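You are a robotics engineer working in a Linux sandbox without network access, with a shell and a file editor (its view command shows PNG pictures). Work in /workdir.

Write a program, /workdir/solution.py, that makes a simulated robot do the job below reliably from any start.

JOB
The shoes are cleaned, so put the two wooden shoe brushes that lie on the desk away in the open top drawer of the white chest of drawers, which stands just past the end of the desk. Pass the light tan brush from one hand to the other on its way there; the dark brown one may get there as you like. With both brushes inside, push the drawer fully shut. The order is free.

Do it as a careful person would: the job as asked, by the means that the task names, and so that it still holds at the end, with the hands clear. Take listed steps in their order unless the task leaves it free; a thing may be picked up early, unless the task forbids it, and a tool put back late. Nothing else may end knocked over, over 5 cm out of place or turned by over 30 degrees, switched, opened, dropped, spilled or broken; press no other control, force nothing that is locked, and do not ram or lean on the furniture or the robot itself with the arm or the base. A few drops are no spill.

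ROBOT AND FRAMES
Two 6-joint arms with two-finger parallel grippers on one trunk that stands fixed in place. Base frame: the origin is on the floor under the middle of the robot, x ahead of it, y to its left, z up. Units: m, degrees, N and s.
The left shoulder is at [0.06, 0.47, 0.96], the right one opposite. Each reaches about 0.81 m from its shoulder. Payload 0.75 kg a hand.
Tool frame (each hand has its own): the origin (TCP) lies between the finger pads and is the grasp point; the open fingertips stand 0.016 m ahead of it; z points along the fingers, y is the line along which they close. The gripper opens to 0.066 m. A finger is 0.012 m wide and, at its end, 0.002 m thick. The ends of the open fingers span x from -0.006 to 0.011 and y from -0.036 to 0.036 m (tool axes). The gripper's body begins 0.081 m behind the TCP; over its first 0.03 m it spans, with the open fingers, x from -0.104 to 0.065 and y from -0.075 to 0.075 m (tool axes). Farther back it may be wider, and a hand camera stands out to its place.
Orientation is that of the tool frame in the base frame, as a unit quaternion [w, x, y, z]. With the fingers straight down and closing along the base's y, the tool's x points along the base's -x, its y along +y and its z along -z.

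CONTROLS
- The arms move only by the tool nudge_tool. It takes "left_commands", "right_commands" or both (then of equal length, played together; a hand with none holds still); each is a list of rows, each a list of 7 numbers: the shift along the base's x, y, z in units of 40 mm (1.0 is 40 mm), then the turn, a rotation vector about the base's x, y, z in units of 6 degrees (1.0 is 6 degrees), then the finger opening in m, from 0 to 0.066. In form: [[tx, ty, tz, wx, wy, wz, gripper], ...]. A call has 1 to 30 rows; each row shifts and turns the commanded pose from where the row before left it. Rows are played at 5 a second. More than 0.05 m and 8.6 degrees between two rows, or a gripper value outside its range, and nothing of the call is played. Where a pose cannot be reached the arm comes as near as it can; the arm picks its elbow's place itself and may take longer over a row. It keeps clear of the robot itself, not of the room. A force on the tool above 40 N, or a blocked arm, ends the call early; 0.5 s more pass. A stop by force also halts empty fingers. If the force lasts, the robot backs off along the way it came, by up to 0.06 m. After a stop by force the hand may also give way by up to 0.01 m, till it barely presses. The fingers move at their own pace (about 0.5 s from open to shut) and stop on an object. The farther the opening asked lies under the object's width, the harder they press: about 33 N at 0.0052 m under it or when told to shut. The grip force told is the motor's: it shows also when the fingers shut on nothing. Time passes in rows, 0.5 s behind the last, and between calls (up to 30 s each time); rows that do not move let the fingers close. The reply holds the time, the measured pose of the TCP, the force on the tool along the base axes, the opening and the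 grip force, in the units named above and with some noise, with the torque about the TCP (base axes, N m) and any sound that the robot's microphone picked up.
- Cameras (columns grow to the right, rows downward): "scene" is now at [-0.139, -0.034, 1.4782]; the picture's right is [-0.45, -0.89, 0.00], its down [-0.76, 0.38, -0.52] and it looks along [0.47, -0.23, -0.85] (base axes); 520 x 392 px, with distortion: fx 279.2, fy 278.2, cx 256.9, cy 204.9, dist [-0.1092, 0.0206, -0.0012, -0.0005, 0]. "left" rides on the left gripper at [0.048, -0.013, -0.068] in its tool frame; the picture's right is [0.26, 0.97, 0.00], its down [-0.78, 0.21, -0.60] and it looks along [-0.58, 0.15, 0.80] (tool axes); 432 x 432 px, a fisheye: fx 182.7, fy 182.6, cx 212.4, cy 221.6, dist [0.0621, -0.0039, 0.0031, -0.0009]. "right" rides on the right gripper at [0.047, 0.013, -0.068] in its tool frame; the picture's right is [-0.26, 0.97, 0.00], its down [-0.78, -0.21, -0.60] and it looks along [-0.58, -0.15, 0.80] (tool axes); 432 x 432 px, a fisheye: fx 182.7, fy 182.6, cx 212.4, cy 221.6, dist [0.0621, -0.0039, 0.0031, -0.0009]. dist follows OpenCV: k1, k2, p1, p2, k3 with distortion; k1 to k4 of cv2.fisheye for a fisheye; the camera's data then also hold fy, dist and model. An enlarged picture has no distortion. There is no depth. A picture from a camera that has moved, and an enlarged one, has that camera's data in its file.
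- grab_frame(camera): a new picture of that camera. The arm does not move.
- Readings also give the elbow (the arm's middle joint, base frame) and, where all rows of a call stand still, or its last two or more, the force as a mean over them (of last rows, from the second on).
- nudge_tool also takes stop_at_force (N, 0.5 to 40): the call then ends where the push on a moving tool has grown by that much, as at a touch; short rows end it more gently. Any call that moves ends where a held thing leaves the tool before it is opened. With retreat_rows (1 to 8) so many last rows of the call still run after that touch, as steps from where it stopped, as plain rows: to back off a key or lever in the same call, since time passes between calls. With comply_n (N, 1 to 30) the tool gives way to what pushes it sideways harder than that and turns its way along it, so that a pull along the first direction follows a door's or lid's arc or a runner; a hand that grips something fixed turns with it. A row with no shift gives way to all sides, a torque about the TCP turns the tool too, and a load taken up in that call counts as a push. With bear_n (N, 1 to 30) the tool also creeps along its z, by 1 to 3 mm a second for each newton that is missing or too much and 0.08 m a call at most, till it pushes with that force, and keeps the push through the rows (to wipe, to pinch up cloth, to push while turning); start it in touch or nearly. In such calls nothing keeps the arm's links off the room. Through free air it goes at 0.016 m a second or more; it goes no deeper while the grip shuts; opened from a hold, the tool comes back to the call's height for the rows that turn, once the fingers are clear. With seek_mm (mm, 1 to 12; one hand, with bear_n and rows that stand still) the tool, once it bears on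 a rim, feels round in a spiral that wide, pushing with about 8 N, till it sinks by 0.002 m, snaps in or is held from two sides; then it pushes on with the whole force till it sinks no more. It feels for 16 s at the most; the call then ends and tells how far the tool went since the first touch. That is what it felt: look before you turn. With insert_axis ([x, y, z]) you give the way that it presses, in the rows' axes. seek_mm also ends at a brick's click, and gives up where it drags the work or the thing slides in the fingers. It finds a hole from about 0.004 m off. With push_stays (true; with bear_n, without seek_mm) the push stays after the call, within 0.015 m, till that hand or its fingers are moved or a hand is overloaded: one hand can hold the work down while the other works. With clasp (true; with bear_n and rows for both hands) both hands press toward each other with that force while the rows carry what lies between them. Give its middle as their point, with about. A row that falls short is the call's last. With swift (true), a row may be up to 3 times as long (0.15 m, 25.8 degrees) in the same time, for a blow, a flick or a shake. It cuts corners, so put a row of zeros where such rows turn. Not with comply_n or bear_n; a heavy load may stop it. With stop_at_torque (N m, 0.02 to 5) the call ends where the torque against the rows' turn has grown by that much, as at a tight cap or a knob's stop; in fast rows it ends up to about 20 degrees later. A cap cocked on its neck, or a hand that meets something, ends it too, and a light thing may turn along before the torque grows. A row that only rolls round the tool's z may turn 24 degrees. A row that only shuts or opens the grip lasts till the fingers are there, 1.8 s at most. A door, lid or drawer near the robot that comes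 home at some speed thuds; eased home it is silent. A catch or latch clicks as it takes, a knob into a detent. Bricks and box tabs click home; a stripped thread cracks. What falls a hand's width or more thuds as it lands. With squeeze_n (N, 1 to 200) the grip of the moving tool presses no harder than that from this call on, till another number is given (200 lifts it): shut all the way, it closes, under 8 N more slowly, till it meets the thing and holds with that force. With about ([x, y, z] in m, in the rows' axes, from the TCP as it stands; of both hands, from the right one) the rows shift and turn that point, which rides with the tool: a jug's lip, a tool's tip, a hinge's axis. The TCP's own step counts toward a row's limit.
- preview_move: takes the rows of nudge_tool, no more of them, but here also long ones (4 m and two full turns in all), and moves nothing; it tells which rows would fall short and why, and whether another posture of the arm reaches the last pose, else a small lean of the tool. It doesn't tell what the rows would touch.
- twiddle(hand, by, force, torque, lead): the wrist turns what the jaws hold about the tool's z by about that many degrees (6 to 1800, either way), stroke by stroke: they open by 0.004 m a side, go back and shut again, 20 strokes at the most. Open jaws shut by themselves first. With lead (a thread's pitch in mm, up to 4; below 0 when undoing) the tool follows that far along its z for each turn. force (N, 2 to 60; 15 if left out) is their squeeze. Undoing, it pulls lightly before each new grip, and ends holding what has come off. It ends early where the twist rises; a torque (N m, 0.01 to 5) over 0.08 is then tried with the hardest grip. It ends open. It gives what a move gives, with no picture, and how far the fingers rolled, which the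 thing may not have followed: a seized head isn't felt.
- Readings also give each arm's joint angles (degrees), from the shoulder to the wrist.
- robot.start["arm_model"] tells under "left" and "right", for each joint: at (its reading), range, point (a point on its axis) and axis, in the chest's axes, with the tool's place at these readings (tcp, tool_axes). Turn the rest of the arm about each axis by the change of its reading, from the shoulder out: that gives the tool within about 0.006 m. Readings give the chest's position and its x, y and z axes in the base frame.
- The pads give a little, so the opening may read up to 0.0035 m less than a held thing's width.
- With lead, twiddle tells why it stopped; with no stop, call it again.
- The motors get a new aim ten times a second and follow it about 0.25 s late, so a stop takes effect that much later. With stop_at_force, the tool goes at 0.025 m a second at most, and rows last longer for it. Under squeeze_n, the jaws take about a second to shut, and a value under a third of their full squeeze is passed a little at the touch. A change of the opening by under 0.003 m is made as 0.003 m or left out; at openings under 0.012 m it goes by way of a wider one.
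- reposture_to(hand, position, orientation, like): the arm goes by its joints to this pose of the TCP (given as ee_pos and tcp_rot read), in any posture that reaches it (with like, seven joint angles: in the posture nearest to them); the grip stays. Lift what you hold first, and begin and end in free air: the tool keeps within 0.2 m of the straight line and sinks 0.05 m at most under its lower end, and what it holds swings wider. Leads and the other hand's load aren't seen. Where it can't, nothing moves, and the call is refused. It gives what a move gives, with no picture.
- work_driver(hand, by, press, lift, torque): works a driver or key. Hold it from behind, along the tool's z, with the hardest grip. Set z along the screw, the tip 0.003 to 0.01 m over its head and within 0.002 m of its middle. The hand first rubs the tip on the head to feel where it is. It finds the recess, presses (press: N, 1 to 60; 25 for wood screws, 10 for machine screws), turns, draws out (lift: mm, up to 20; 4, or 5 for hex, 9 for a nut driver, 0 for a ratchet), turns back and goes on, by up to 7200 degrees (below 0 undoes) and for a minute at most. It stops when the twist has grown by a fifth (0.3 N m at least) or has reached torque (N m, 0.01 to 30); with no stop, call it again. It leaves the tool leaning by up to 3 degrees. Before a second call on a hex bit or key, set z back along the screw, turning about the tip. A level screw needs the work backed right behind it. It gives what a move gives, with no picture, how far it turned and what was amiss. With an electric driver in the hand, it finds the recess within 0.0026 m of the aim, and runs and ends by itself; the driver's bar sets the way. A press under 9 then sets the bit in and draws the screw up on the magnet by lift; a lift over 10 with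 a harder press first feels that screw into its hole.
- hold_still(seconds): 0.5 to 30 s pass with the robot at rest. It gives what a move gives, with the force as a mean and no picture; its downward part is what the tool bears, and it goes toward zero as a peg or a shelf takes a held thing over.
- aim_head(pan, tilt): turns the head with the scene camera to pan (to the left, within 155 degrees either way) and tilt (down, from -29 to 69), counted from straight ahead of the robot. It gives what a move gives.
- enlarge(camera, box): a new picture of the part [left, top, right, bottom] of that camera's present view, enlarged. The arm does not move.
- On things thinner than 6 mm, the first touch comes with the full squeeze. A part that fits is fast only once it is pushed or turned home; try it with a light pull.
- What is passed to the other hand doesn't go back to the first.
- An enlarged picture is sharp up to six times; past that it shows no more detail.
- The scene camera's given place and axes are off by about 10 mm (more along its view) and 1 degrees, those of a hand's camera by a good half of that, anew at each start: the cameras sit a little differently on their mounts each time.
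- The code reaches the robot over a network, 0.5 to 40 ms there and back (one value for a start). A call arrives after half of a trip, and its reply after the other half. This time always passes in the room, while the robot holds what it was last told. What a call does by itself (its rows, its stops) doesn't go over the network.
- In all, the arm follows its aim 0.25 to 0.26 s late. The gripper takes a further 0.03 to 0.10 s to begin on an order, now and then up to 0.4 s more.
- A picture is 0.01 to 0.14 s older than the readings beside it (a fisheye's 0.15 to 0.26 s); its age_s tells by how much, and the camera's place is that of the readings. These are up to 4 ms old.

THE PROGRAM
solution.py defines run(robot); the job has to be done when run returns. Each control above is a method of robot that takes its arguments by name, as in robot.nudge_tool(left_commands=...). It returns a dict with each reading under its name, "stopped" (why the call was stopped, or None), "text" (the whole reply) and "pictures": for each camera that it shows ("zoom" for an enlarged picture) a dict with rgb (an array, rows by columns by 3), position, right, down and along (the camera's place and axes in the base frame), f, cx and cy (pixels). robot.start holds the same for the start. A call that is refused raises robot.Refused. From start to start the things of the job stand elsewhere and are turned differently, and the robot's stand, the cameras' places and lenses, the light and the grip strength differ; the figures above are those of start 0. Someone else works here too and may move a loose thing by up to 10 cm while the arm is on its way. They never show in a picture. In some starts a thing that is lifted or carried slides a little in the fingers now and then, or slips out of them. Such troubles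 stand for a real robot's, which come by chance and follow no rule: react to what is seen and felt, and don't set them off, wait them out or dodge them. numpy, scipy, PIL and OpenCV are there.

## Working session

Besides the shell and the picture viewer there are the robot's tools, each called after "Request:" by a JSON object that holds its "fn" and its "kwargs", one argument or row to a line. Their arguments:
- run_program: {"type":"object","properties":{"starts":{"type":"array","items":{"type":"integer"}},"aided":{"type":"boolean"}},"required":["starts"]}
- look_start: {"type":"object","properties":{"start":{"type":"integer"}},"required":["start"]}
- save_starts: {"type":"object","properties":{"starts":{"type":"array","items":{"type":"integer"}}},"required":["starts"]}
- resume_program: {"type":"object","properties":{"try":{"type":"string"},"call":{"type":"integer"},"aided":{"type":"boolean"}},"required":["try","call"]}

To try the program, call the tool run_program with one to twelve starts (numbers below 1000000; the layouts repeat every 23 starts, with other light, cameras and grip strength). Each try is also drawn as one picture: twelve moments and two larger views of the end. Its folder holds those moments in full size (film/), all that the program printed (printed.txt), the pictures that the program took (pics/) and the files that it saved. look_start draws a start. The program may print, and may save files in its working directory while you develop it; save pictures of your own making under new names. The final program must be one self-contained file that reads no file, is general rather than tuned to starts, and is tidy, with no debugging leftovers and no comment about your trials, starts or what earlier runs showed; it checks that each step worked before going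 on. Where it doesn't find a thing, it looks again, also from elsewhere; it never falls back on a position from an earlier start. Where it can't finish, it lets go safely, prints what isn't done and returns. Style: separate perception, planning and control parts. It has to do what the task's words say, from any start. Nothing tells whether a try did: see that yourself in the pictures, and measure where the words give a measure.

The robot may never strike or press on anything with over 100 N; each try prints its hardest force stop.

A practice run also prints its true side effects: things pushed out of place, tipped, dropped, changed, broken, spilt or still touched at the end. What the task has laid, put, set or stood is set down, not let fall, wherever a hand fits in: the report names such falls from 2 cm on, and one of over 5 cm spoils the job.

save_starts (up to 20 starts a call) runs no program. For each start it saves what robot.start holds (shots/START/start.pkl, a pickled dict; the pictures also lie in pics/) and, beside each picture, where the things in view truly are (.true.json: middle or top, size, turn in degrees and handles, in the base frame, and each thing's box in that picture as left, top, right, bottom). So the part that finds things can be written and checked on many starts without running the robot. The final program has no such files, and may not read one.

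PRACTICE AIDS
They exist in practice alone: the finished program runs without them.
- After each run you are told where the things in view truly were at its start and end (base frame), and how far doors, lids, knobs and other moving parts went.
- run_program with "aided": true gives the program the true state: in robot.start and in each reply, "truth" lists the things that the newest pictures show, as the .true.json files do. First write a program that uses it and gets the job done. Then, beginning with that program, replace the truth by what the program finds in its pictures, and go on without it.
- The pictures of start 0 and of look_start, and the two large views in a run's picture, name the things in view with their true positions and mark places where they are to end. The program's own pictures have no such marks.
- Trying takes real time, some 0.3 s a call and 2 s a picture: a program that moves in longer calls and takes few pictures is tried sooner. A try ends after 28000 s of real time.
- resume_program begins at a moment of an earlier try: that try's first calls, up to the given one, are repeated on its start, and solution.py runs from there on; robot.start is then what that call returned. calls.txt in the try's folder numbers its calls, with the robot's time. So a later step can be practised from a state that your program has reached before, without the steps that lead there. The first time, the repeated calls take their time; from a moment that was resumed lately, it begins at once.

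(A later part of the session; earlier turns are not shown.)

```bash
cd /workdir && cat build.sh && wc -l src/*.py && cat src/p3_act.py
```

```text
#!/bin/bash
cd /workdir
if [ "$1" = final ]; then cat src/p0_head.py src/p1_see.py src/p2_plan.py src/p3_act.py > solution.py
else cat src/p0_head.py src/p1_see.py src/p2_plan.py src/p3_act.py $2 src/p9_dev.py > solution.py; fi
python3 -c "import solution"
   75 src/p0_head.py
  518 src/p1_see.py
  272 src/p2_plan.py
  563 src/p3_act.py
   30 src/p9_dev.py
   35 src/x_drag.py
   41 src/x_far.py
   18 src/x_resume.py
   31 src/x_tumble.py
 1583 total

# =============================================================================
# Control
# =============================================================================
LIGHT_SQUEEZE, FULL_SQUEEZE = 8, 200


class Setback(Exception):
    """A step did not work; a fresh look and another try may mend it."""


class Blocked(Setback):
    """The robot ended a move early."""


class Rig:
    """The robot and its latest readings."""

    def __init__(self, robot):
        self.robot, self.readings = robot, robot.start
        self.sounds = ""

    def call(self, control, **arguments):
        try:
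            reply = getattr(self.robot, control)(**arguments)
        except self.robot.Refused as refusal:
            raise Setback(f"{control} was refused: {refusal}") from None
        if "left_ee_pos" in reply:
            self.readings = reply
        self.sounds += str(reply.get("heard", ""))
        return reply

    def scene_views(self, pan, tilt):
        """The head's view in a direction, and then its quarters enlarged."""
        self.call("aim_head", pan=pan, tilt=tilt)
        self.call("hold_still", seconds=0.5)
        whole = View(self.call("grab_frame", camera="scene")["pictures"]["scene"])
        yield whole
        height, width = whole.grey.shape
        for left, top in itertools.product((0, 0.4), (0.35, 0.05)):
            box = [int(v) for v in (left * width, top * height, (left + 0.6) * width - 1, (top + 0.6) * height)]
            yield View(self.call("enlarge", camera="scene", box=box)["pictures"]["zoom"])


class Arm:
    """One arm with its gripper and camera."""

    def __init__(self, rig, side):
        self.rig, self.side, self.model = rig, side, ArmModel(side)
        self.aim = self.pose  # the commanded pose, which the soft joints trail
        self.width = OPEN
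        self.held = None  # the brush in the fingers, in the tool frame
        self.picked_from = None  # where that brush lay, and the lean it was taken with
        self.finger_pictures = []
        self.mount_shift = np.zeros(3)

    @property
    def pose(self):
        w, x, y, z = self.rig.readings[self.side + "_tcp_rot"]
        return Pose(np.array(self.rig.readings[self.side + "_ee_pos"], float),
                    Rotation.from_quat([x, y, z, w]).as_matrix())

    @property
    def opening(self):
        return self.rig.readings[self.side + "_opening"]

    @property
    def grips_something(self):
        return self.width == 0 and self.opening > 0.008

    def look(self):
        """A picture of the hand camera, whose place is corrected by the look of the fingers."""
        self.rig.call("hold_still", seconds=0.5)
        view = View(self.rig.call("grab_frame", camera=self.side)["pictures"][self.side])
        if self.opening > OPEN - 0.0006 and len(self.finger_pictures) < 3:
            self.finger_pictures.append(view.grey)
            mount = self.pose.inverse() @ view.pose
            self.mount_shift = mount_error(view, mount, np.max(self.finger_pictures, axis=0))
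        view.pose = view.pose.shifted(self.pose.R @ self.mount_shift)
        return view

    def follow(self, poses, step=0.035, keep_lead=False, **options):
        """Move through poses. keep_lead aims beyond them by as much as the arm now trails."""
        if keep_lead:
            lead = np.clip(self.aim.p - self.pose.p, -0.018, 0.018)
            twist = turn(np.clip(turn_vector(self.aim.R @ self.pose.R.T), -5, 5))
            poses = [Pose(pose.p + lead, twist @ pose.R) for pose in poses]
        rows = []
        for a, b in zip([self.aim] + poses, poses):
            shift, swing = b.p - a.p, turn_vector(b.R @ a.R.T)
            count = int(max(np.linalg.norm(shift) / step, np.linalg.norm(swing) / 8)) + 1
            rows += [[*(shift / count / 0.04), *(swing / count / 6), self.width]] * count
        for first in range(0, len(rows), 30):
            commands = {self.side + "_commands": np.array(rows[first:first + 30]).tolist()}
            reply = self.rig.call("nudge_tool", **commands, **options)
            if reply["stopped"] or "out of reach" in reply["text"]:
                self.aim = self.pose
                raise Blocked(reply["stopped"] or f"the {self.side} hand cannot reach its goal")
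        self.aim = poses[-1]

    def travel(self, goal):
        """Swing over to goal; a brush goes so high that it clears the things below even if it dangles."""
        lowest = CARRY_Z if self.held else min(self.aim.p[2], goal.p[2])
        self.follow(self.model.path(self.aim, goal, lowest), step=0.045)

    def steer(self, goal, step=0.015, tolerance=0.0025, corrections=2):
        """Move straight to goal and work off what the arm falls short by."""
        self.follow([goal], step, keep_lead=True)
        for _ in range(corrections):
            if np.linalg.norm(self.pose.p - goal.p) < tolerance:
                break
            self.follow([goal], step, keep_lead=True)

    def feel_towards(self, goal, step):
        """Move slowly to goal; tell whether something stands in the way.

        The joints' friction can pass for a touch, so only a stop without headway counts.
        """
        for _ in range(8):
            before = self.pose.p
            try:
                self.follow([goal], step, stop_at_force=14)
                return False
            except Blocked:
                if (self.pose.p - before) @ unit(goal.p - before) < 0.002:
                    break
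        return True

    def rise(self, z=CLEAR_Z):
        """Go up as straight as the arm's length allows."""
        start = self.pose
        if start.p[2] < z - 0.02:
            heights = np.linspace(start.p[2], z, 2 + int((z - start.p[2]) / 0.025))[1:]
            self.follow([self.model.drawn_in(start.at_height(height)) for height in heights], step=0.03)

    def park(self):
        self.rise()
        if np.linalg.norm(self.pose.p - self.model.home.p) > 0.03:
            self.travel(self.model.home)

    def fingers(self, width):
        self.width = width
        self.follow([self.aim, self.aim], squeeze_n=FULL_SQUEEZE)
        for _ in range(3):
            closing = self.rig.readings[self.side + "_grasp_force"] < 5
            if not (closing if width == 0 else abs(self.opening - width) > 0.004):
                break
            self.follow([self.aim])

    def release(self):
        self.held = None
        self.fingers(OPEN)

    def check_hold(self):
        """Make sure that the brush is still in the fingers, and see how it sits there (score 0: unclear)."""
        view = self.look()
        if not self.grips_something:
            raise Setback(f"the {self.held.brush.name} has slipped from the {self.side} hand")
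        seen = find_held(view, self.pose, self.held, (0.006, 0.003, 0.006), 4)
        self.held = seen._replace(pose=self.pose.inverse() @ seen.pose) if seen else self.held._replace(score=0)
        return view

    def lay_down(self, spot, axes, lean):
        """Set the held brush down at spot, let go of it and rise."""
        path = laying_path(self.held, spot, axes, lean)
        self.steer(self.model.drawn_in(path[0].at_height(self.pose.p[2])), tolerance=0.004)
        self.follow([path[0].at_height(spot.p[2] + self.held.brush.length)], step=0.018)
        if self.feel_towards(path[0].shifted(UP * 0.016), 0.005):
            path = laying_path_from(self.pose, self.held, spot, axes, lean)
        else:
            self.steer(path[0].shifted(UP * 0.012), tolerance=0.004, corrections=1)
        swivels = path[0].p[2] > path[-1].p[2] + 0.025
        try:
            self.follow(path, 0.008, keep_lead=True, squeeze_n=LIGHT_SQUEEZE if swivels else FULL_SQUEEZE)
            if self.pose.p[2] > path[-1].p[2] + 0.004:
                self.follow([self.pose.shifted(UP * -0.004)], keep_lead=True)
        except Blocked:
            if self.grips_something and self.pose.p[2] > path[-1].p[2] + 0.025:
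                self.fingers(0)
                raise
        self.release()
        self.rise(0.95)


def has_moved(before, now, distance):
    return np.linalg.norm(now.pose.p - before.pose.p) > distance or abs(wrap(now.heading - before.heading)) > 12


def on_desk(point):
    return 0.25 < point[0] < 1.05 and abs(point[1]) < 0.95


def near(place, distance):
    """A test for points on the desk within a distance of place."""
    return lambda point: on_desk(point) and np.linalg.norm((point - place) * FLAT) < distance


class Job:
    """The steps of the job, each of which checks its own outcome."""

    def __init__(self, robot):
        self.rig = Rig(robot)
        self.left, self.right = Arm(self.rig, "left"), Arm(self.rig, "right")
        self.site = None
        self.aims_at_chest = itertools.cycle(((-62, 45), (-80, 50), (-45, 45)))  # the head's pan and tilt
        self.last_seen = {}  # brush name -> place on the desk
        self.stowed = {}  # brush name -> x in the drawer
        self.handled = set()  # names of the brushes that may have tumbled
        self.passed = False
        self.shut = False

    # ---- finding things ----

    def locate_chest(self):
        """Find the chest with the head, which turns to another side as long as the match is poor."""
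        self.right.park()
        beside_robot, matches = Pose(np.array([0.1, -0.9, 0.0]), np.eye(3)), []
        for pan, tilt in itertools.islice(self.aims_at_chest, 3):
            view = next(self.rig.scene_views(pan, tilt))
            for opening in (0.12, 0.2, 0.28):
                matches.append(find_chest(view, Chest(beside_robot, opening, 0), (0.22, 0.2, 0.045), 0.65))
            chest = max(filter(None, matches), key=lambda match: match.quality, default=None)
            if chest and chest.quality > 0.8:
                break
        if not chest:
            raise Setback("the chest of drawers was not found")
        axes = turn(UP * heading_of(chest.pose.R[:, 0]))
        self.site = Site(Pose(chest.pose.apply(UP * FRONT_TOP) * FLAT, axes), axes, chest.opening)

    def sight_chest(self, view, reach, least_quality):
        """Correct the chest's place by a view of the right hand; tell whether it showed."""
        chest = find_chest(view, self.site.expected_from(self.right.pose), reach, least_quality)
        if chest:
            self.site = self.site.corrected(chest, self.right.pose)
        return chest is not None

    def measure_drawer(self, reach):
        for x in (0.22, 0.17, 0.27):
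            self.right.travel(self.site.lookout(x))
            if self.sight_chest(self.right.look(), reach, 0.7):
                return
        raise Setback("the drawer does not show where it was expected")

    def spot_on_desk(self, view, brush, plausible):
        seen = find_lying(view, brush._replace(roll=0), DESK_Z, plausible, brush.name in self.handled)
        if seen:
            self.last_seen[brush.name] = seen.pose.p
        return seen

    def search_desk(self, brush, ruled_out):
        """Look over the desk with the head, and then with the hands."""
        def plausible(point):
            return on_desk(point) and not any(near(place, 0.05)(point) for place in ruled_out)

        self.right.park()
        self.left.park()
        for pan, tilt in ((0, 42), (30, 45), (-30, 45)):
            for view in self.rig.scene_views(pan, tilt):
                if self.spot_on_desk(view, brush, plausible):
                    return
        for arm in (self.left, self.right):
            for heading in (-25, 5, 35):
                outward = along(heading if arm is self.right else -heading)
                arm.travel(survey_pose(arm.model, arm.model.shoulder + 0.6 * outward).shifted(UP * 0.06))
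                if self.spot_on_desk(arm.look(), brush, plausible):
                    return
            arm.park()
        raise Setback(f"the {brush.name} is not to be seen on the desk")

    def spot_in_drawer(self, brush, lookouts):
        """Look for a brush in the drawer and note where it lies."""
        for x in lookouts:
            self.right.travel(self.site.lookout(x))
            seen = find_lying(self.right.look(), brush, BOX_FLOOR, self.site.holds, True)
            if seen and seen.pose.p[2] < BOX_FLOOR + 0.06:
                self.stowed[brush.name] = self.site.place_of(seen.pose.p)[0]
                return True
        return False

    # ---- the drawer ----

    def make_room(self):
        """Find the drawer and draw it out a little more, so that the hand passes freely in front of the top."""
        self.locate_chest()
        self.measure_drawer((0.06, 0.06, 0.025))
        pull = self.site.extra_pull()
        if pull < 0.008:
            return
        arm = self.right
        pinch = self.site.pose((0.26, self.site.opening - FRONT_THICK / 2, FRONT_TOP - 0.005), hand(0))
        arm.travel(pinch.shifted(UP * 0.08))
        arm.steer(pinch.shifted(UP * 0.035), tolerance=0.005, corrections=1)
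        arm.steer(pinch, tolerance=0.004, corrections=1)
        arm.fingers(0)
        if not 0.012 < arm.opening < 0.036:
            raise Setback("the fingers missed the drawer's front")
        start = arm.pose
        arm.steer(start.shifted(self.site.frame.R @ Y * pull), step=0.008, tolerance=0.004, corrections=1)
        self.site = self.site._replace(opening=self.site.opening + (arm.pose.p - start.p) @ self.site.frame.R @ Y)
        arm.fingers(OPEN)
        arm.rise()
        self.measure_drawer((0.02, 0.03, 0.02))

    def shut_drawer(self):
        """Push the front with the fingertips until its catch clicks and it goes no farther."""
        arm, tips, pushing = self.right, 0.013, hand(-90, 45)

        def front_at(opening, z=0.79):
            return self.site.pose((0.29, opening + tips, z), pushing)

        arm.travel(front_at(self.site.opening + 0.045, CLEAR_Z))
        self.sight_chest(arm.look(), (0.025, 0.04, 0.01), 0.83)
        arm.fingers(0)
        arm.follow([front_at(self.site.opening + 0.045)])
        arm.steer(front_at(self.site.opening + 0.02), tolerance=0.005, corrections=1)
        self.rig.sounds = ""
        with contextlib.suppress(Blocked):
            arm.steer(front_at(0.045), corrections=0)
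            arm.feel_towards(front_at(-0.06), 0.0025)
        left_open = self.site.place_of(arm.pose.p)[1] - tips
        arm.follow([front_at(left_open + 0.05), front_at(left_open + 0.09, CLEAR_Z)])
        arm.fingers(OPEN)
        if "click" not in self.rig.sounds and left_open > 0.008:
            self.site = self.site._replace(opening=left_open)
            raise Setback("the drawer stopped short")
        self.shut = True

    # ---- picking up ----

    def survey(self, brush):
        """Find the brush on the desk with the camera of the hand that is to take it."""
        ruled_out = []
        for _ in range(3):
            if brush.name not in self.last_seen:
                self.search_desk(brush, ruled_out)
            place = self.last_seen.pop(brush.name)
            on_the_left = np.linalg.norm((place - self.right.model.shoulder) * FLAT) > 0.8
            left_first = not self.passed if brush is TAN else on_the_left
            arm, other = (self.left, self.right) if left_first else (self.right, self.left)
            other.park()
            arm.travel(survey_pose(arm.model, place))
            seen = self.spot_on_desk(arm.look(), brush, near(place, 0.3))
            if seen:
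                return arm, seen
            ruled_out.append(place)
        raise Setback(f"the hand camera does not show the {brush.name}")

    def look_again(self, arm, seen):
        view = arm.look()
        now = self.spot_on_desk(view, seen.brush, near(seen.pose.p, 0.2))
        if not now or now.score < 0.8:
            now = best_of(filter(None, (now, find_near(view, seen, 0.008, 4))), 0.5)
        if not now:
            raise Setback(f"the {seen.brush.name} is no longer where it was")
        return now.facing(seen.pose.R[:, 0])

    def hover(self, arm, seen):
        """Choose a grip and bring the hand over the brush, till the view from there bears it out."""
        grip = None
        for spare in (0.018, 0.018, 0.02, 0.022, 0.025):
            if grip and grip.is_possible(arm.model, seen, 0.005):
                arm.steer(grip.hover(arm.model, seen), corrections=1)
            else:
                plan = choose_grip(arm.model, seen, spare, arm is self.left)
                if not plan:
                    raise Setback(f"the {seen.brush.name} lies out of reach")
                seen, grip = plan
                arm.rise()
                arm.travel(grip.hover(arm.model, seen))
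            before, seen = seen, self.look_again(arm, seen)
            if grip.is_possible(arm.model, seen, 0.005) and not has_moved(before, seen, 0.02):
                return seen, grip
        raise Setback(f"no grip on the {seen.brush.name} holds good")

    def straddle(self, arm, seen, grip):
        """Bring the open fingers down round the brush, steering by the hand camera."""
        def aside(goal):
            across = along(seen.heading + 90)
            return across * ((goal.p - arm.pose.p) @ across)

        for _ in range(4):
            arm.steer(grip.ready(seen))
            before, seen = seen, self.look_again(arm, seen)
            if has_moved(before, seen, 0.025):
                raise Setback(f"the {seen.brush.name} has been moved")
            if np.linalg.norm(aside(grip.ready(seen))) < 0.003:
                break
        arm.steer(grip.pose(seen), step=0.01, corrections=2 if grip.carries else 1)
        now = find_near(arm.look(), seen, 0.005, 3) or seen
        if has_moved(seen, now, 0.02) or arm.pose.p[2] > grip.pose(now).p[2] + 0.012:
            raise Setback(f"the {seen.brush.name} is not between the fingers")
        error = aside(grip.pose(now))
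        if np.linalg.norm(error) > 0.004:
            arm.steer(arm.pose.shifted(error), corrections=1)
        return now

    def fetch(self, arm, seen):
        """Draw a far brush nearer and turn it, so that it can be gripped squarely."""
        arm.fingers(0)
        path = fetching_path(arm.model, seen, arm.pose)
        if path and arm.grips_something:
            arm.follow([pose.shifted(UP * 0.022) for pose in path], step=0.008)
            arm.steer(path[-1].shifted(UP * 0.002), step=0.005)
        arm.fingers(OPEN)
        arm.rise()

    def pick(self, brush):
        first_try = brush.name not in self.handled
        for _ in range(4):
            arm, seen = self.survey(brush)
            seen, grip = self.hover(arm, seen)
            seen = self.straddle(arm, seen, grip)
            self.handled.add(brush.name)
            if grip.carries:
                break
            self.fetch(arm, seen)
        else:
            raise Setback(f"the {brush.name} could not be fetched into reach")
        arm.fingers(0)
        if not brush.height - 0.008 < arm.opening < brush.width + 0.004:
            arm.release()
            raise Setback(f"the fingers did not close squarely on the {brush.name}")
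        arm.held = squarely_held(arm.pose, seen)
        arm.picked_from = (seen, grip.lean)
        arm.rise(CARRY_Z)
        arm.check_hold()
        unfit_to_pass = not is_fit_to_pass(arm.held) or (first_try and arm.held.score == 0)
        if not is_deep_in_fingers(arm.held) or (arm is self.left and unfit_to_pass):
            self.put_back(arm)
            raise Setback(f"the {brush.name} has slid in the fingers")

    def put_back(self, arm):
        """Set the held brush down on the desk, as near as can be to where it was taken."""
        seen, lean = arm.picked_from
        spot = Pose(seen.pose.p, turn(UP * seen.heading))
        arm.travel(arm.model.drawn_in(laying_path(arm.held, spot, spot.R, lean)[0].at_height(CLEAR_Z)))
        arm.check_hold()
        arm.lay_down(spot_within_reach(arm.model, arm.held, spot, lean), spot.R, lean)

    # ---- passing and stowing ----

    def pass_to_right(self):
        giver, taker, name = self.left, self.right, self.left.held.brush.name

        def offered(sighting):
            if not giver.grips_something:
                raise Setback(f"the {name} has slipped from the left hand")
            if not sighting:
                raise Setback(f"the right hand does not see the {name}")
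            if sighting.pose.R[2, 0] < -0.7:
                raise Setback(f"the {name} hangs too steeply to be passed")
            return sighting

        def beside(ahead, above):
            return taking_pose(seen, giver.held).shifted(seen.pose.R @ (X * ahead + UP * above))

        taker.park()
        giver.travel(offering_pose(giver.held))
        giver.check_hold()
        seen = offered(giver.held._replace(pose=giver.pose @ giver.held.pose))
        taker.travel(beside(0.055, 0.055))
        seen = offered(find_held(taker.look(), giver.pose, giver.held, (0.02, 0.02, 0.02), 8))
        for ahead, above in ((0.02, 0.032), (0, 0)):
            for _ in range(4):
                taker.steer(beside(ahead, above), step=0.012)
                seen = offered(find_near(taker.look(), seen, 0.01, 6))
                error = (beside(ahead, above).p - taker.pose.p) @ seen.pose.R
                if (np.abs(error) < (0.005, 0.003, 0.004)).all():
                    break
        taker.fingers(0)
        if not seen.brush.height - 0.008 < taker.opening < seen.brush.width + 0.004:
            raise Setback(f"the right hand did not close squarely on the {name}")
        taker.held, taker.picked_from = squarely_held(taker.pose, seen), None
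        self.passed = self.passed or name == TAN.name
        giver.release()
        back = giver.pose.shifted(-0.05 * along(seen.heading))
        giver.follow([back, Pose(back.p - 0.04 * back.R[:, 2], hand(seen.heading, 30))], step=0.02)

    def stow(self, brush):
        arm = self.right
        x = free_slot(self.stowed.values())

        def laying():
            spot = Pose(self.site.frame.apply((x, self.site.gap_y, BOX_FLOOR + brush.height / 2)), self.site.frame.R)
            return spot, self.site.axes, np.clip(level_lean(arm.held), -10, 10)

        arm.travel(laying_path(arm.held, *laying())[0].at_height(0.94))
        self.sight_chest(arm.check_hold(), (0.001, 0.025, 0.002), 0.45)
        arm.lay_down(*laying())
        if not self.spot_in_drawer(brush, (x, x + 0.06, x - 0.06)):
            raise Setback(f"the {brush.name} does not show in the drawer")

    def put_away(self, brush):
        if not (self.left.held or self.right.held):
            may_have_fallen_in = brush.name not in self.last_seen and brush.name in self.handled
            if may_have_fallen_in and self.spot_in_drawer(brush, (0.22, 0.05)):
                return
            self.pick(brush)
        if self.left.held:
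            self.pass_to_right()
        self.last_seen.pop(brush.name, None)
        self.stow(brush)

    # ---- the whole job ----

    def recover(self):
        """After a setback, free the hands of all but a brush that the right one holds."""
        for arm in (self.right, self.left):
            if not (arm.held and arm.grips_something):
                arm.release()
        if self.left.held and np.linalg.norm(self.left.pose.p - self.right.pose.p) < 0.2:
            self.right.follow([self.right.pose.shifted(HANDOVER.R @ X * 0.06 + UP * 0.05)], step=0.02)
        self.right.rise()
        self.left.rise()
        if self.left.held:
            self.put_back(self.left)

    def persist(self, step, tries, *arguments):
        """Try a step until it works; tell whether it did."""
        for attempt in range(tries):
            try:
                if attempt:
                    self.recover()
                step(*arguments)
                return True
            except (Setback, ValueError, cv2.error) as setback:  # the last two: a picture that defies fitting
                print(f"Setback: {setback}")
        return False

    def let_go(self):
        """Leave the hands empty and clear."""
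        self.recover()
        if self.right.held and self.right.picked_from:
            self.put_back(self.right)
        elif self.right.held:
            self.stow(self.right.held.brush)
        self.right.park()
        self.left.park()

    def carry_out(self):
        self.persist(self.let_go, 2)
        if self.persist(self.make_room, 5):
            for brush in (DARK, TAN):
                if not self.persist(self.put_away, 8, brush):
                    self.persist(self.let_go, 2)
            if len(self.stowed) == 2:
                self.persist(self.shut_drawer, 3)
        self.persist(self.let_go, 2)

    def undone(self):
        missing = [f"the {brush.name} is not in the drawer" for brush in (DARK, TAN) if brush.name not in self.stowed]
        if not self.passed:
            missing.append(f"the {TAN.name} was not passed from hand to hand")
        if not self.shut:
            missing.append("the drawer is not shut")
        return missing


def run(robot):
    job = Job(robot)
    job.carry_out()
    undone = job.undone()
    print("Not done: " + "; ".join(undone) + "." if undone else "Both brushes are in the drawer and it is shut.")
```

```bash
cd /workdir && ./build.sh final && awk 'length>120' solution.py | wc -l && cp solution.py dev/final_v2.py && cat src/p0_head.py src/p2_plan.py
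```

```text
0
"""Put two shoe brushes away in the open top drawer and push the drawer shut.

The file has four parts: geometry, perception, planning and control. Lengths
are in metres, angles in degrees, and all is in the base frame unless it says
otherwise.
"""
import contextlib
import itertools
from collections import namedtuple

import cv2
import numpy as np
from scipy.ndimage import map_coordinates
from scipy.optimize import least_squares
from scipy.spatial.transform import Rotation

# =============================================================================
# Geometry
# =============================================================================
X, Y, UP = np.eye(3)
FLAT = np.array([1.0, 1.0, 0.0])


def unit(v):
    v = np.asarray(v, float)
    return v / np.linalg.norm(v, axis=-1, keepdims=True)


def turn(vector):
    """Rotation matrix of a rotation vector in degrees."""
    return cv2.Rodrigues(np.radians(np.asarray(vector, float)))[0]


def turn_vector(matrix):
    return np.degrees(Rotation.from_matrix(matrix).as_rotvec())


def along(heading):
    return np.array([np.cos(np.radians(heading)), np.sin(np.radians(heading)), 0.0])


def heading_of(v):
    return np.degrees(np.arctan2(v[1], v[0]))


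def wrap(angle, period=360.0):
    return (angle + period / 2) % period - period / 2


class Pose(namedtuple("Pose", "p R")):
    """A place p and an orientation R."""

    def __matmul__(self, other):
        return Pose(self.p + self.R @ other.p, self.R @ other.R)

    def inverse(self):
        return Pose(-self.R.T @ self.p, self.R.T)

    def apply(self, points):
        return np.asarray(points) @ self.R.T + self.p

    def shifted(self, shift):
        return Pose(self.p + shift, self.R)

    def at_height(self, z):
        return self.shifted(UP * (z - self.p[2]))


def hand(heading, lean=0.0, roll=0.0):
    """Tool orientation with the fingers down and the camera looking along heading.

    lean swings the fingertips forward along heading, roll swings them to the left.
    """
    return turn(UP * heading) @ turn(X * roll) @ turn(Y * (180 - lean))


# =============================================================================
# Planning
# =============================================================================
OPEN = 0.066
CLEAR_Z, CARRY_Z = 0.93, 0.98  # safe heights of the TCP, empty and with a brush
GRIP_HEIGHT = 0.023  # of the TCP over the underside of a brush
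END_GRIP = 0.022  # from a brush's end to the fingers that hold it there
EASY_REACH = 0.65  # from the shoulder to a brush's middle, measured level
HANDOVER = Pose(np.array([0.40, -0.10, 0.92]), turn(UP * -60))
FINGERTIPS = np.array([(x, y, 0.016) for x in (-0.003, 0.008) for y in (-0.033, 0.033)])
HAND_BODY = np.array([(0.035, -0.075, -0.081), (0.035, 0.075, -0.081), (0.062, -0.03, -0.062),
                      (0.062, 0.03, -0.062), (-0.112, 0.0, -0.095)])


class ArmModel:
    """Kinematics of one arm: shoulder yaw and pitch, elbow, and a roll-pitch-roll wrist."""

    UPPER, FORE, WRIST, CRANK = 0.3059, 0.3, 0.1997, 11.31
    LOW = np.array([-170, -100, 14, -115, 12, -165])
    HIGH = np.array([170, 69, 170, 115, 123, 165])

    def __init__(self, side):
        self.shoulder = np.array([0.06, 0.47 if side == "left" else -0.47, 0.96])
        self.home = Pose(self.shoulder + [0.30, 0.05 if side == "left" else 0.0, 0.09], hand(0))

    def forward(self, q):
        upper = turn(UP * q[0]) @ turn(Y * (q[1] + self.CRANK))
        fore = turn(UP * q[0]) @ turn(Y * (q[1] + q[2]))
        tool = fore @ turn(UP * q[3]) @ turn(Y * q[4]) @ turn(UP * q[5])
        return Pose(self.shoulder + (upper * self.UPPER + fore * self.FORE + tool * self.WRIST) @ UP, tool)

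    def inverse(self, pose):
        """Joint angles for a pose, or those of the stretched arm that comes nearest to it."""
        wrist = pose.p - pose.R[:, 2] * self.WRIST - self.shoulder
        cosine = (wrist @ wrist - self.UPPER**2 - self.FORE**2) / (2 * self.UPPER * self.FORE)
        bend = np.arccos(np.clip(cosine, -1, 1))
        pitch = (np.arctan2(np.hypot(*wrist[:2]), wrist[2])
                 - np.arctan2(self.FORE * np.sin(bend), self.UPPER + self.FORE * np.cos(bend)))
        yaw, pitch, bend = heading_of(wrist), np.degrees(pitch), np.degrees(bend)
        rest = (turn(UP * yaw) @ turn(Y * (pitch + bend))).T @ pose.R
        return np.array([yaw, pitch - self.CRANK, bend + self.CRANK, heading_of(rest[:, 2]),
                         np.degrees(np.arccos(np.clip(rest[2, 2], -1, 1))),
                         np.degrees(np.arctan2(rest[2, 1], -rest[2, 0]))])

    def reaches(self, pose, spare):
        """Whether the arm reaches the pose, and also so much farther."""
        angles = (self.inverse(pose.shifted(self.outward(pose.p) * extra)) for extra in (spare, 0))
        return all((q > self.LOW).all() and (q < self.HIGH).all() for q in angles)

    def outward(self, point):
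        return unit((point - self.shoulder) * FLAT)

    def drawn_in(self, pose):
        """The pose, moved towards the shoulder till the elbow is well bent."""
        for _ in range(60):
            if self.inverse(pose)[2] > 42:
                break
            pose = pose.shifted(-0.005 * self.outward(pose.p))
        return pose

    def path(self, start, goal, lowest):
        """Poses along an even motion of the joints, kept above the height lowest between its ends."""
        q0, q1 = self.inverse(start), self.inverse(goal)
        shares = np.linspace(0, 1, 3 + int(np.abs(q1 - q0).max() / 4))[1:-1]
        poses = [self.forward(q0 + (q1 - q0) * share) for share in shares]
        return [self.drawn_in(pose.at_height(max(pose.p[2], lowest))) for pose in poses] + [goal]


def survey_pose(model, point):
    """A pose from which the hand camera looks down on a point of the desk."""
    outward = model.outward(point)
    for lean in (15, 22, 30):
        pose = Pose(point - 0.06 * outward, hand(heading_of(outward), lean)).at_height(CLEAR_Z)
        if model.reaches(pose, 0.012):
            break
    return model.drawn_in(pose)


# ---- grips ------------------------------------------------------------------

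class Grip(namedtuple("Grip", "lean roll skew offset carries")):
    """How the hand stands to a brush that faces its way.

    offset runs from the brush's middle, and carries tells that the grip is square enough for that.
    """

    def pose(self, seen):
        """Over the brush's axis, as far as the open fingertips still clear its sides and the desk."""
        axes = hand(seen.heading + self.skew, self.lean, self.roll)
        tips, across = FINGERTIPS @ axes.T, along(seen.heading + 90)
        height = max(GRIP_HEIGHT, 0.001 - tips[:, 2].min())
        room = np.abs(tips @ across).min() - seen.brush.width / 2 - 0.006
        aside = np.sign(axes[:, 2] @ across) * min(room, 0)
        return Pose(seen.pose.p + along(seen.heading) * self.offset + across * aside
                    + UP * (height - seen.brush.height / 2), axes)

    def ready(self, seen):
        """Just over the brush; a slanted hand stands back, so that its lower finger comes down beside it."""
        pose, across = self.pose(seen), along(seen.heading + 90)
        return pose.shifted(UP * 0.038 - across * 0.018 * (pose.R[:, 2] @ across))

    def hover(self, model, seen):
        return model.drawn_in(self.pose(seen).shifted(UP * 0.07))

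    def is_possible(self, model, seen, spare):
        pose = self.pose(seen)
        return (model.reaches(pose, spare) and model.reaches(pose.shifted(UP * 0.035), spare - 0.004)
                and pose.apply(HAND_BODY)[:, 2].min() > seen.pose.p[2] - 0.006)


def both_ways(seen):
    return seen, seen.facing(-seen.pose.R[:, 0])


def square_grip(model, seen, spare, to_pass):
    """The best grip for carrying that leaves so much reach to spare, or None.

    A grip is returned behind the sighting of the brush as it faces the hand's way.
    """
    end = END_GRIP - seen.brush.length / 2
    stances = ([(lean, end, abs(lean - 40)) for lean in range(15, 50, 5)] if to_pass else
               [(lean, 0.0 if lean <= 10 else -0.015 if lean <= 20 else -0.03, lean) for lean in range(0, 50, 5)])
    options = []
    for facing, (lean, offset, cost), roll, skew in itertools.product(both_ways(seen), stances, *[(0, 5, -5)] * 2):
        grip = Grip(lean, roll, skew, offset, True)
        if grip.is_possible(model, facing, spare):
            q = model.inverse(grip.pose(facing))
            cost += 3 * abs(roll) + 2 * abs(skew) + 0.1 * abs(q[5]) + 0.8 * max(0, 52 - q[2]) + 2 * max(0, 22 - q[4])
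            options.append((cost, facing, grip))
    return min(options, key=lambda option: option[0])[1:] if options else None


def turned(pose, centre, angle):
    return Pose(centre + turn(UP * angle) @ (pose.p - centre), turn(UP * angle) @ pose.R)


def fetching_path(model, seen, pose):
    """Poses that draw a gripped brush nearer and turn it to point away from the arm."""
    middle, outward = seen.pose.p, model.outward(seen.pose.p)
    pull = max((middle - model.shoulder) @ outward - EASY_REACH, 0)
    angle = np.clip(wrap(heading_of(outward) - seen.heading), -75, 75)
    steps = (turned(pose, middle, angle * share).shifted(-X * pull * share) for share in np.linspace(0, 1, 16))
    return list(itertools.takewhile(lambda step: model.reaches(step, 0.002), steps))


def fetching_grip(model, seen, spare, end_grip, most_roll):
    """A slanted grip, end_grip from the brush's end, that serves to fetch it from the farthest reach."""
    slants = itertools.product(range(-most_roll, most_roll + 1, 5), range(-25, 26, 5), range(20, 51, 5))
    for roll, skew, lean in sorted(slants, key=lambda s: s[0]**2 + s[1]**2 + 0.2 * (s[2] - 35)**2):
        grip = Grip(lean, roll, skew, end_grip - seen.brush.length / 2, False)
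        for facing in both_ways(seen):
            if grip.is_possible(model, facing, spare) and len(fetching_path(model, facing, grip.pose(facing))) > 5:
                return facing, grip
    return None


def choose_grip(model, seen, spare, to_pass):
    """A square grip, or else the least daring grip for fetching."""
    return (square_grip(model, seen, spare, to_pass)
            or fetching_grip(model, seen, spare, 0.025, 25)
            or fetching_grip(model, seen, spare - 0.008, 0.02, 25)
            or fetching_grip(model, seen, spare - 0.012, 0.014, 30))


def taking_pose(seen, held):
    """Where the second hand takes the free end of a brush, leaning away from the first one."""
    offset = np.array([seen.brush.length / 2 - END_GRIP, 0, GRIP_HEIGHT - seen.brush.height / 2])
    return seen.pose @ Pose(offset, hand(0, np.clip(level_lean(held) - 50, -35, -10)))


# ---- a brush in the hand ----------------------------------------------------

def squarely_held(tool, seen):
    """The brush in the tool frame once the fingers have closed on it and lined it up."""
    local = tool.inverse() @ seen.pose
    lean = level_lean(seen._replace(pose=local))
    return seen._replace(pose=Pose(local.p * (1, 0, 1), hand(0, lean).T))


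def level_lean(held):
    """The hand's lean at which the held brush lies level."""
    forward = held.pose.R[:, 0]
    return np.degrees(np.arctan2(forward[2], -forward[0]))


def is_deep_in_fingers(held):
    return held.pose.inverse().apply(UP * 0.016)[2] < held.brush.height / 2 - 0.008


def is_fit_to_pass(held):
    """Whether enough of the brush stands out ahead of the fingers, and not too steeply."""
    return held.pose.inverse().p[0] < -0.02 and 10 < level_lean(held) < 68


def offering_pose(held):
    axes = HANDOVER.R @ hand(0, np.clip(level_lean(held), 38, 47))
    return Pose(HANDOVER.p - axes @ held.pose.p, axes)


def laying_path(held, spot, axes, lean):
    """Tool poses that lay the held brush flat with its middle at the pose spot.

    A brush that hangs aslant lands with its low end first and then swivels in the fingers.
    """
    pitch = np.clip(level_lean(held) - lean, -90, 90)
    tcp = held.pose.inverse().p
    tcp[2] = max(tcp[2], 0.02 - held.brush.height / 2)
    toe = np.array([np.sign(pitch) * held.brush.length, 0, -held.brush.height]) / 2
    return [Pose(spot.apply(toe + turn(Y * angle) @ (tcp - toe)), axes @ hand(0, lean))
            for angle in np.linspace(pitch, 0, 2 + int(abs(pitch) / 8))]


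def spot_within_reach(model, held, spot, lean):
    """The spot, moved towards the shoulder as far as laying the held brush there asks."""
    first = laying_path(held, spot, spot.R, lean)[0]
    return spot.shifted(model.drawn_in(first.shifted(UP * 0.02)).p - first.p - UP * 0.02)


def laying_path_from(tool, held, spot, axes, lean):
    """The laying path of a brush that hangs so steeply that it touches down with the tool here."""
    heavy_end = -np.sign(held.pose.inverse().p[0])
    paths = [laying_path(held.swung(heavy_end * angle), spot, axes, lean) for angle in range(0, 90, 5)]
    path = min(paths, key=lambda poses: abs(poses[0].p[2] - tool.p[2]))
    return [pose.shifted((tool.p - path[0].p) * FLAT) for pose in path]


# ---- the drawer -------------------------------------------------------------

class Site(namedtuple("Site", "frame axes opening")):
    """The chest as the arm has to aim at it.

    The hand truly points a few degrees off its reading, so places are taken in a level frame
    and orientations from the axes that the hand camera saw.
    """

    def pose(self, point, orientation):
        return Pose(self.frame.apply(point), self.axes @ orientation)

    def place_of(self, point):
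        return self.frame.inverse().apply(point)

    def expected_from(self, tool):
        return Chest(Pose(tool.p - self.axes @ self.place_of(tool.p), self.axes), self.opening, 0)

    def corrected(self, chest, tool):
        origin = tool.p - self.frame.R @ chest.pose.inverse().apply(tool.p)
        return Site(Pose(origin, self.frame.R), chest.pose.R, chest.opening)

    @property
    def gap_y(self):
        """Midway between the chest's top and the drawer's front."""
        return (TOP_EDGE + self.opening - FRONT_THICK) / 2 - 0.002

    def lookout(self, x):
        return self.pose((x, self.gap_y, 0.95), hand(0))

    def holds(self, point):
        x, y, _ = self.place_of(point)
        return abs(x) < BOX_HALF + 0.02 and -0.15 < y < self.opening

    def extra_pull(self):
        """How far to draw the drawer out so that the hand fits in, short of the robot's stand."""
        face_y = self.frame.apply(Y * self.opening)[1]
        return min(0.23 - self.opening, -0.61 - face_y)


def free_slot(taken):
    """The x of a place in the drawer that keeps clear of the x of the brushes in it."""
    slots = (0.21, 0.05, 0.0, 0.25, -0.05)
    return max(slots, key=lambda x: min([0.145] + [abs(x - other) for other in taken]))
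```

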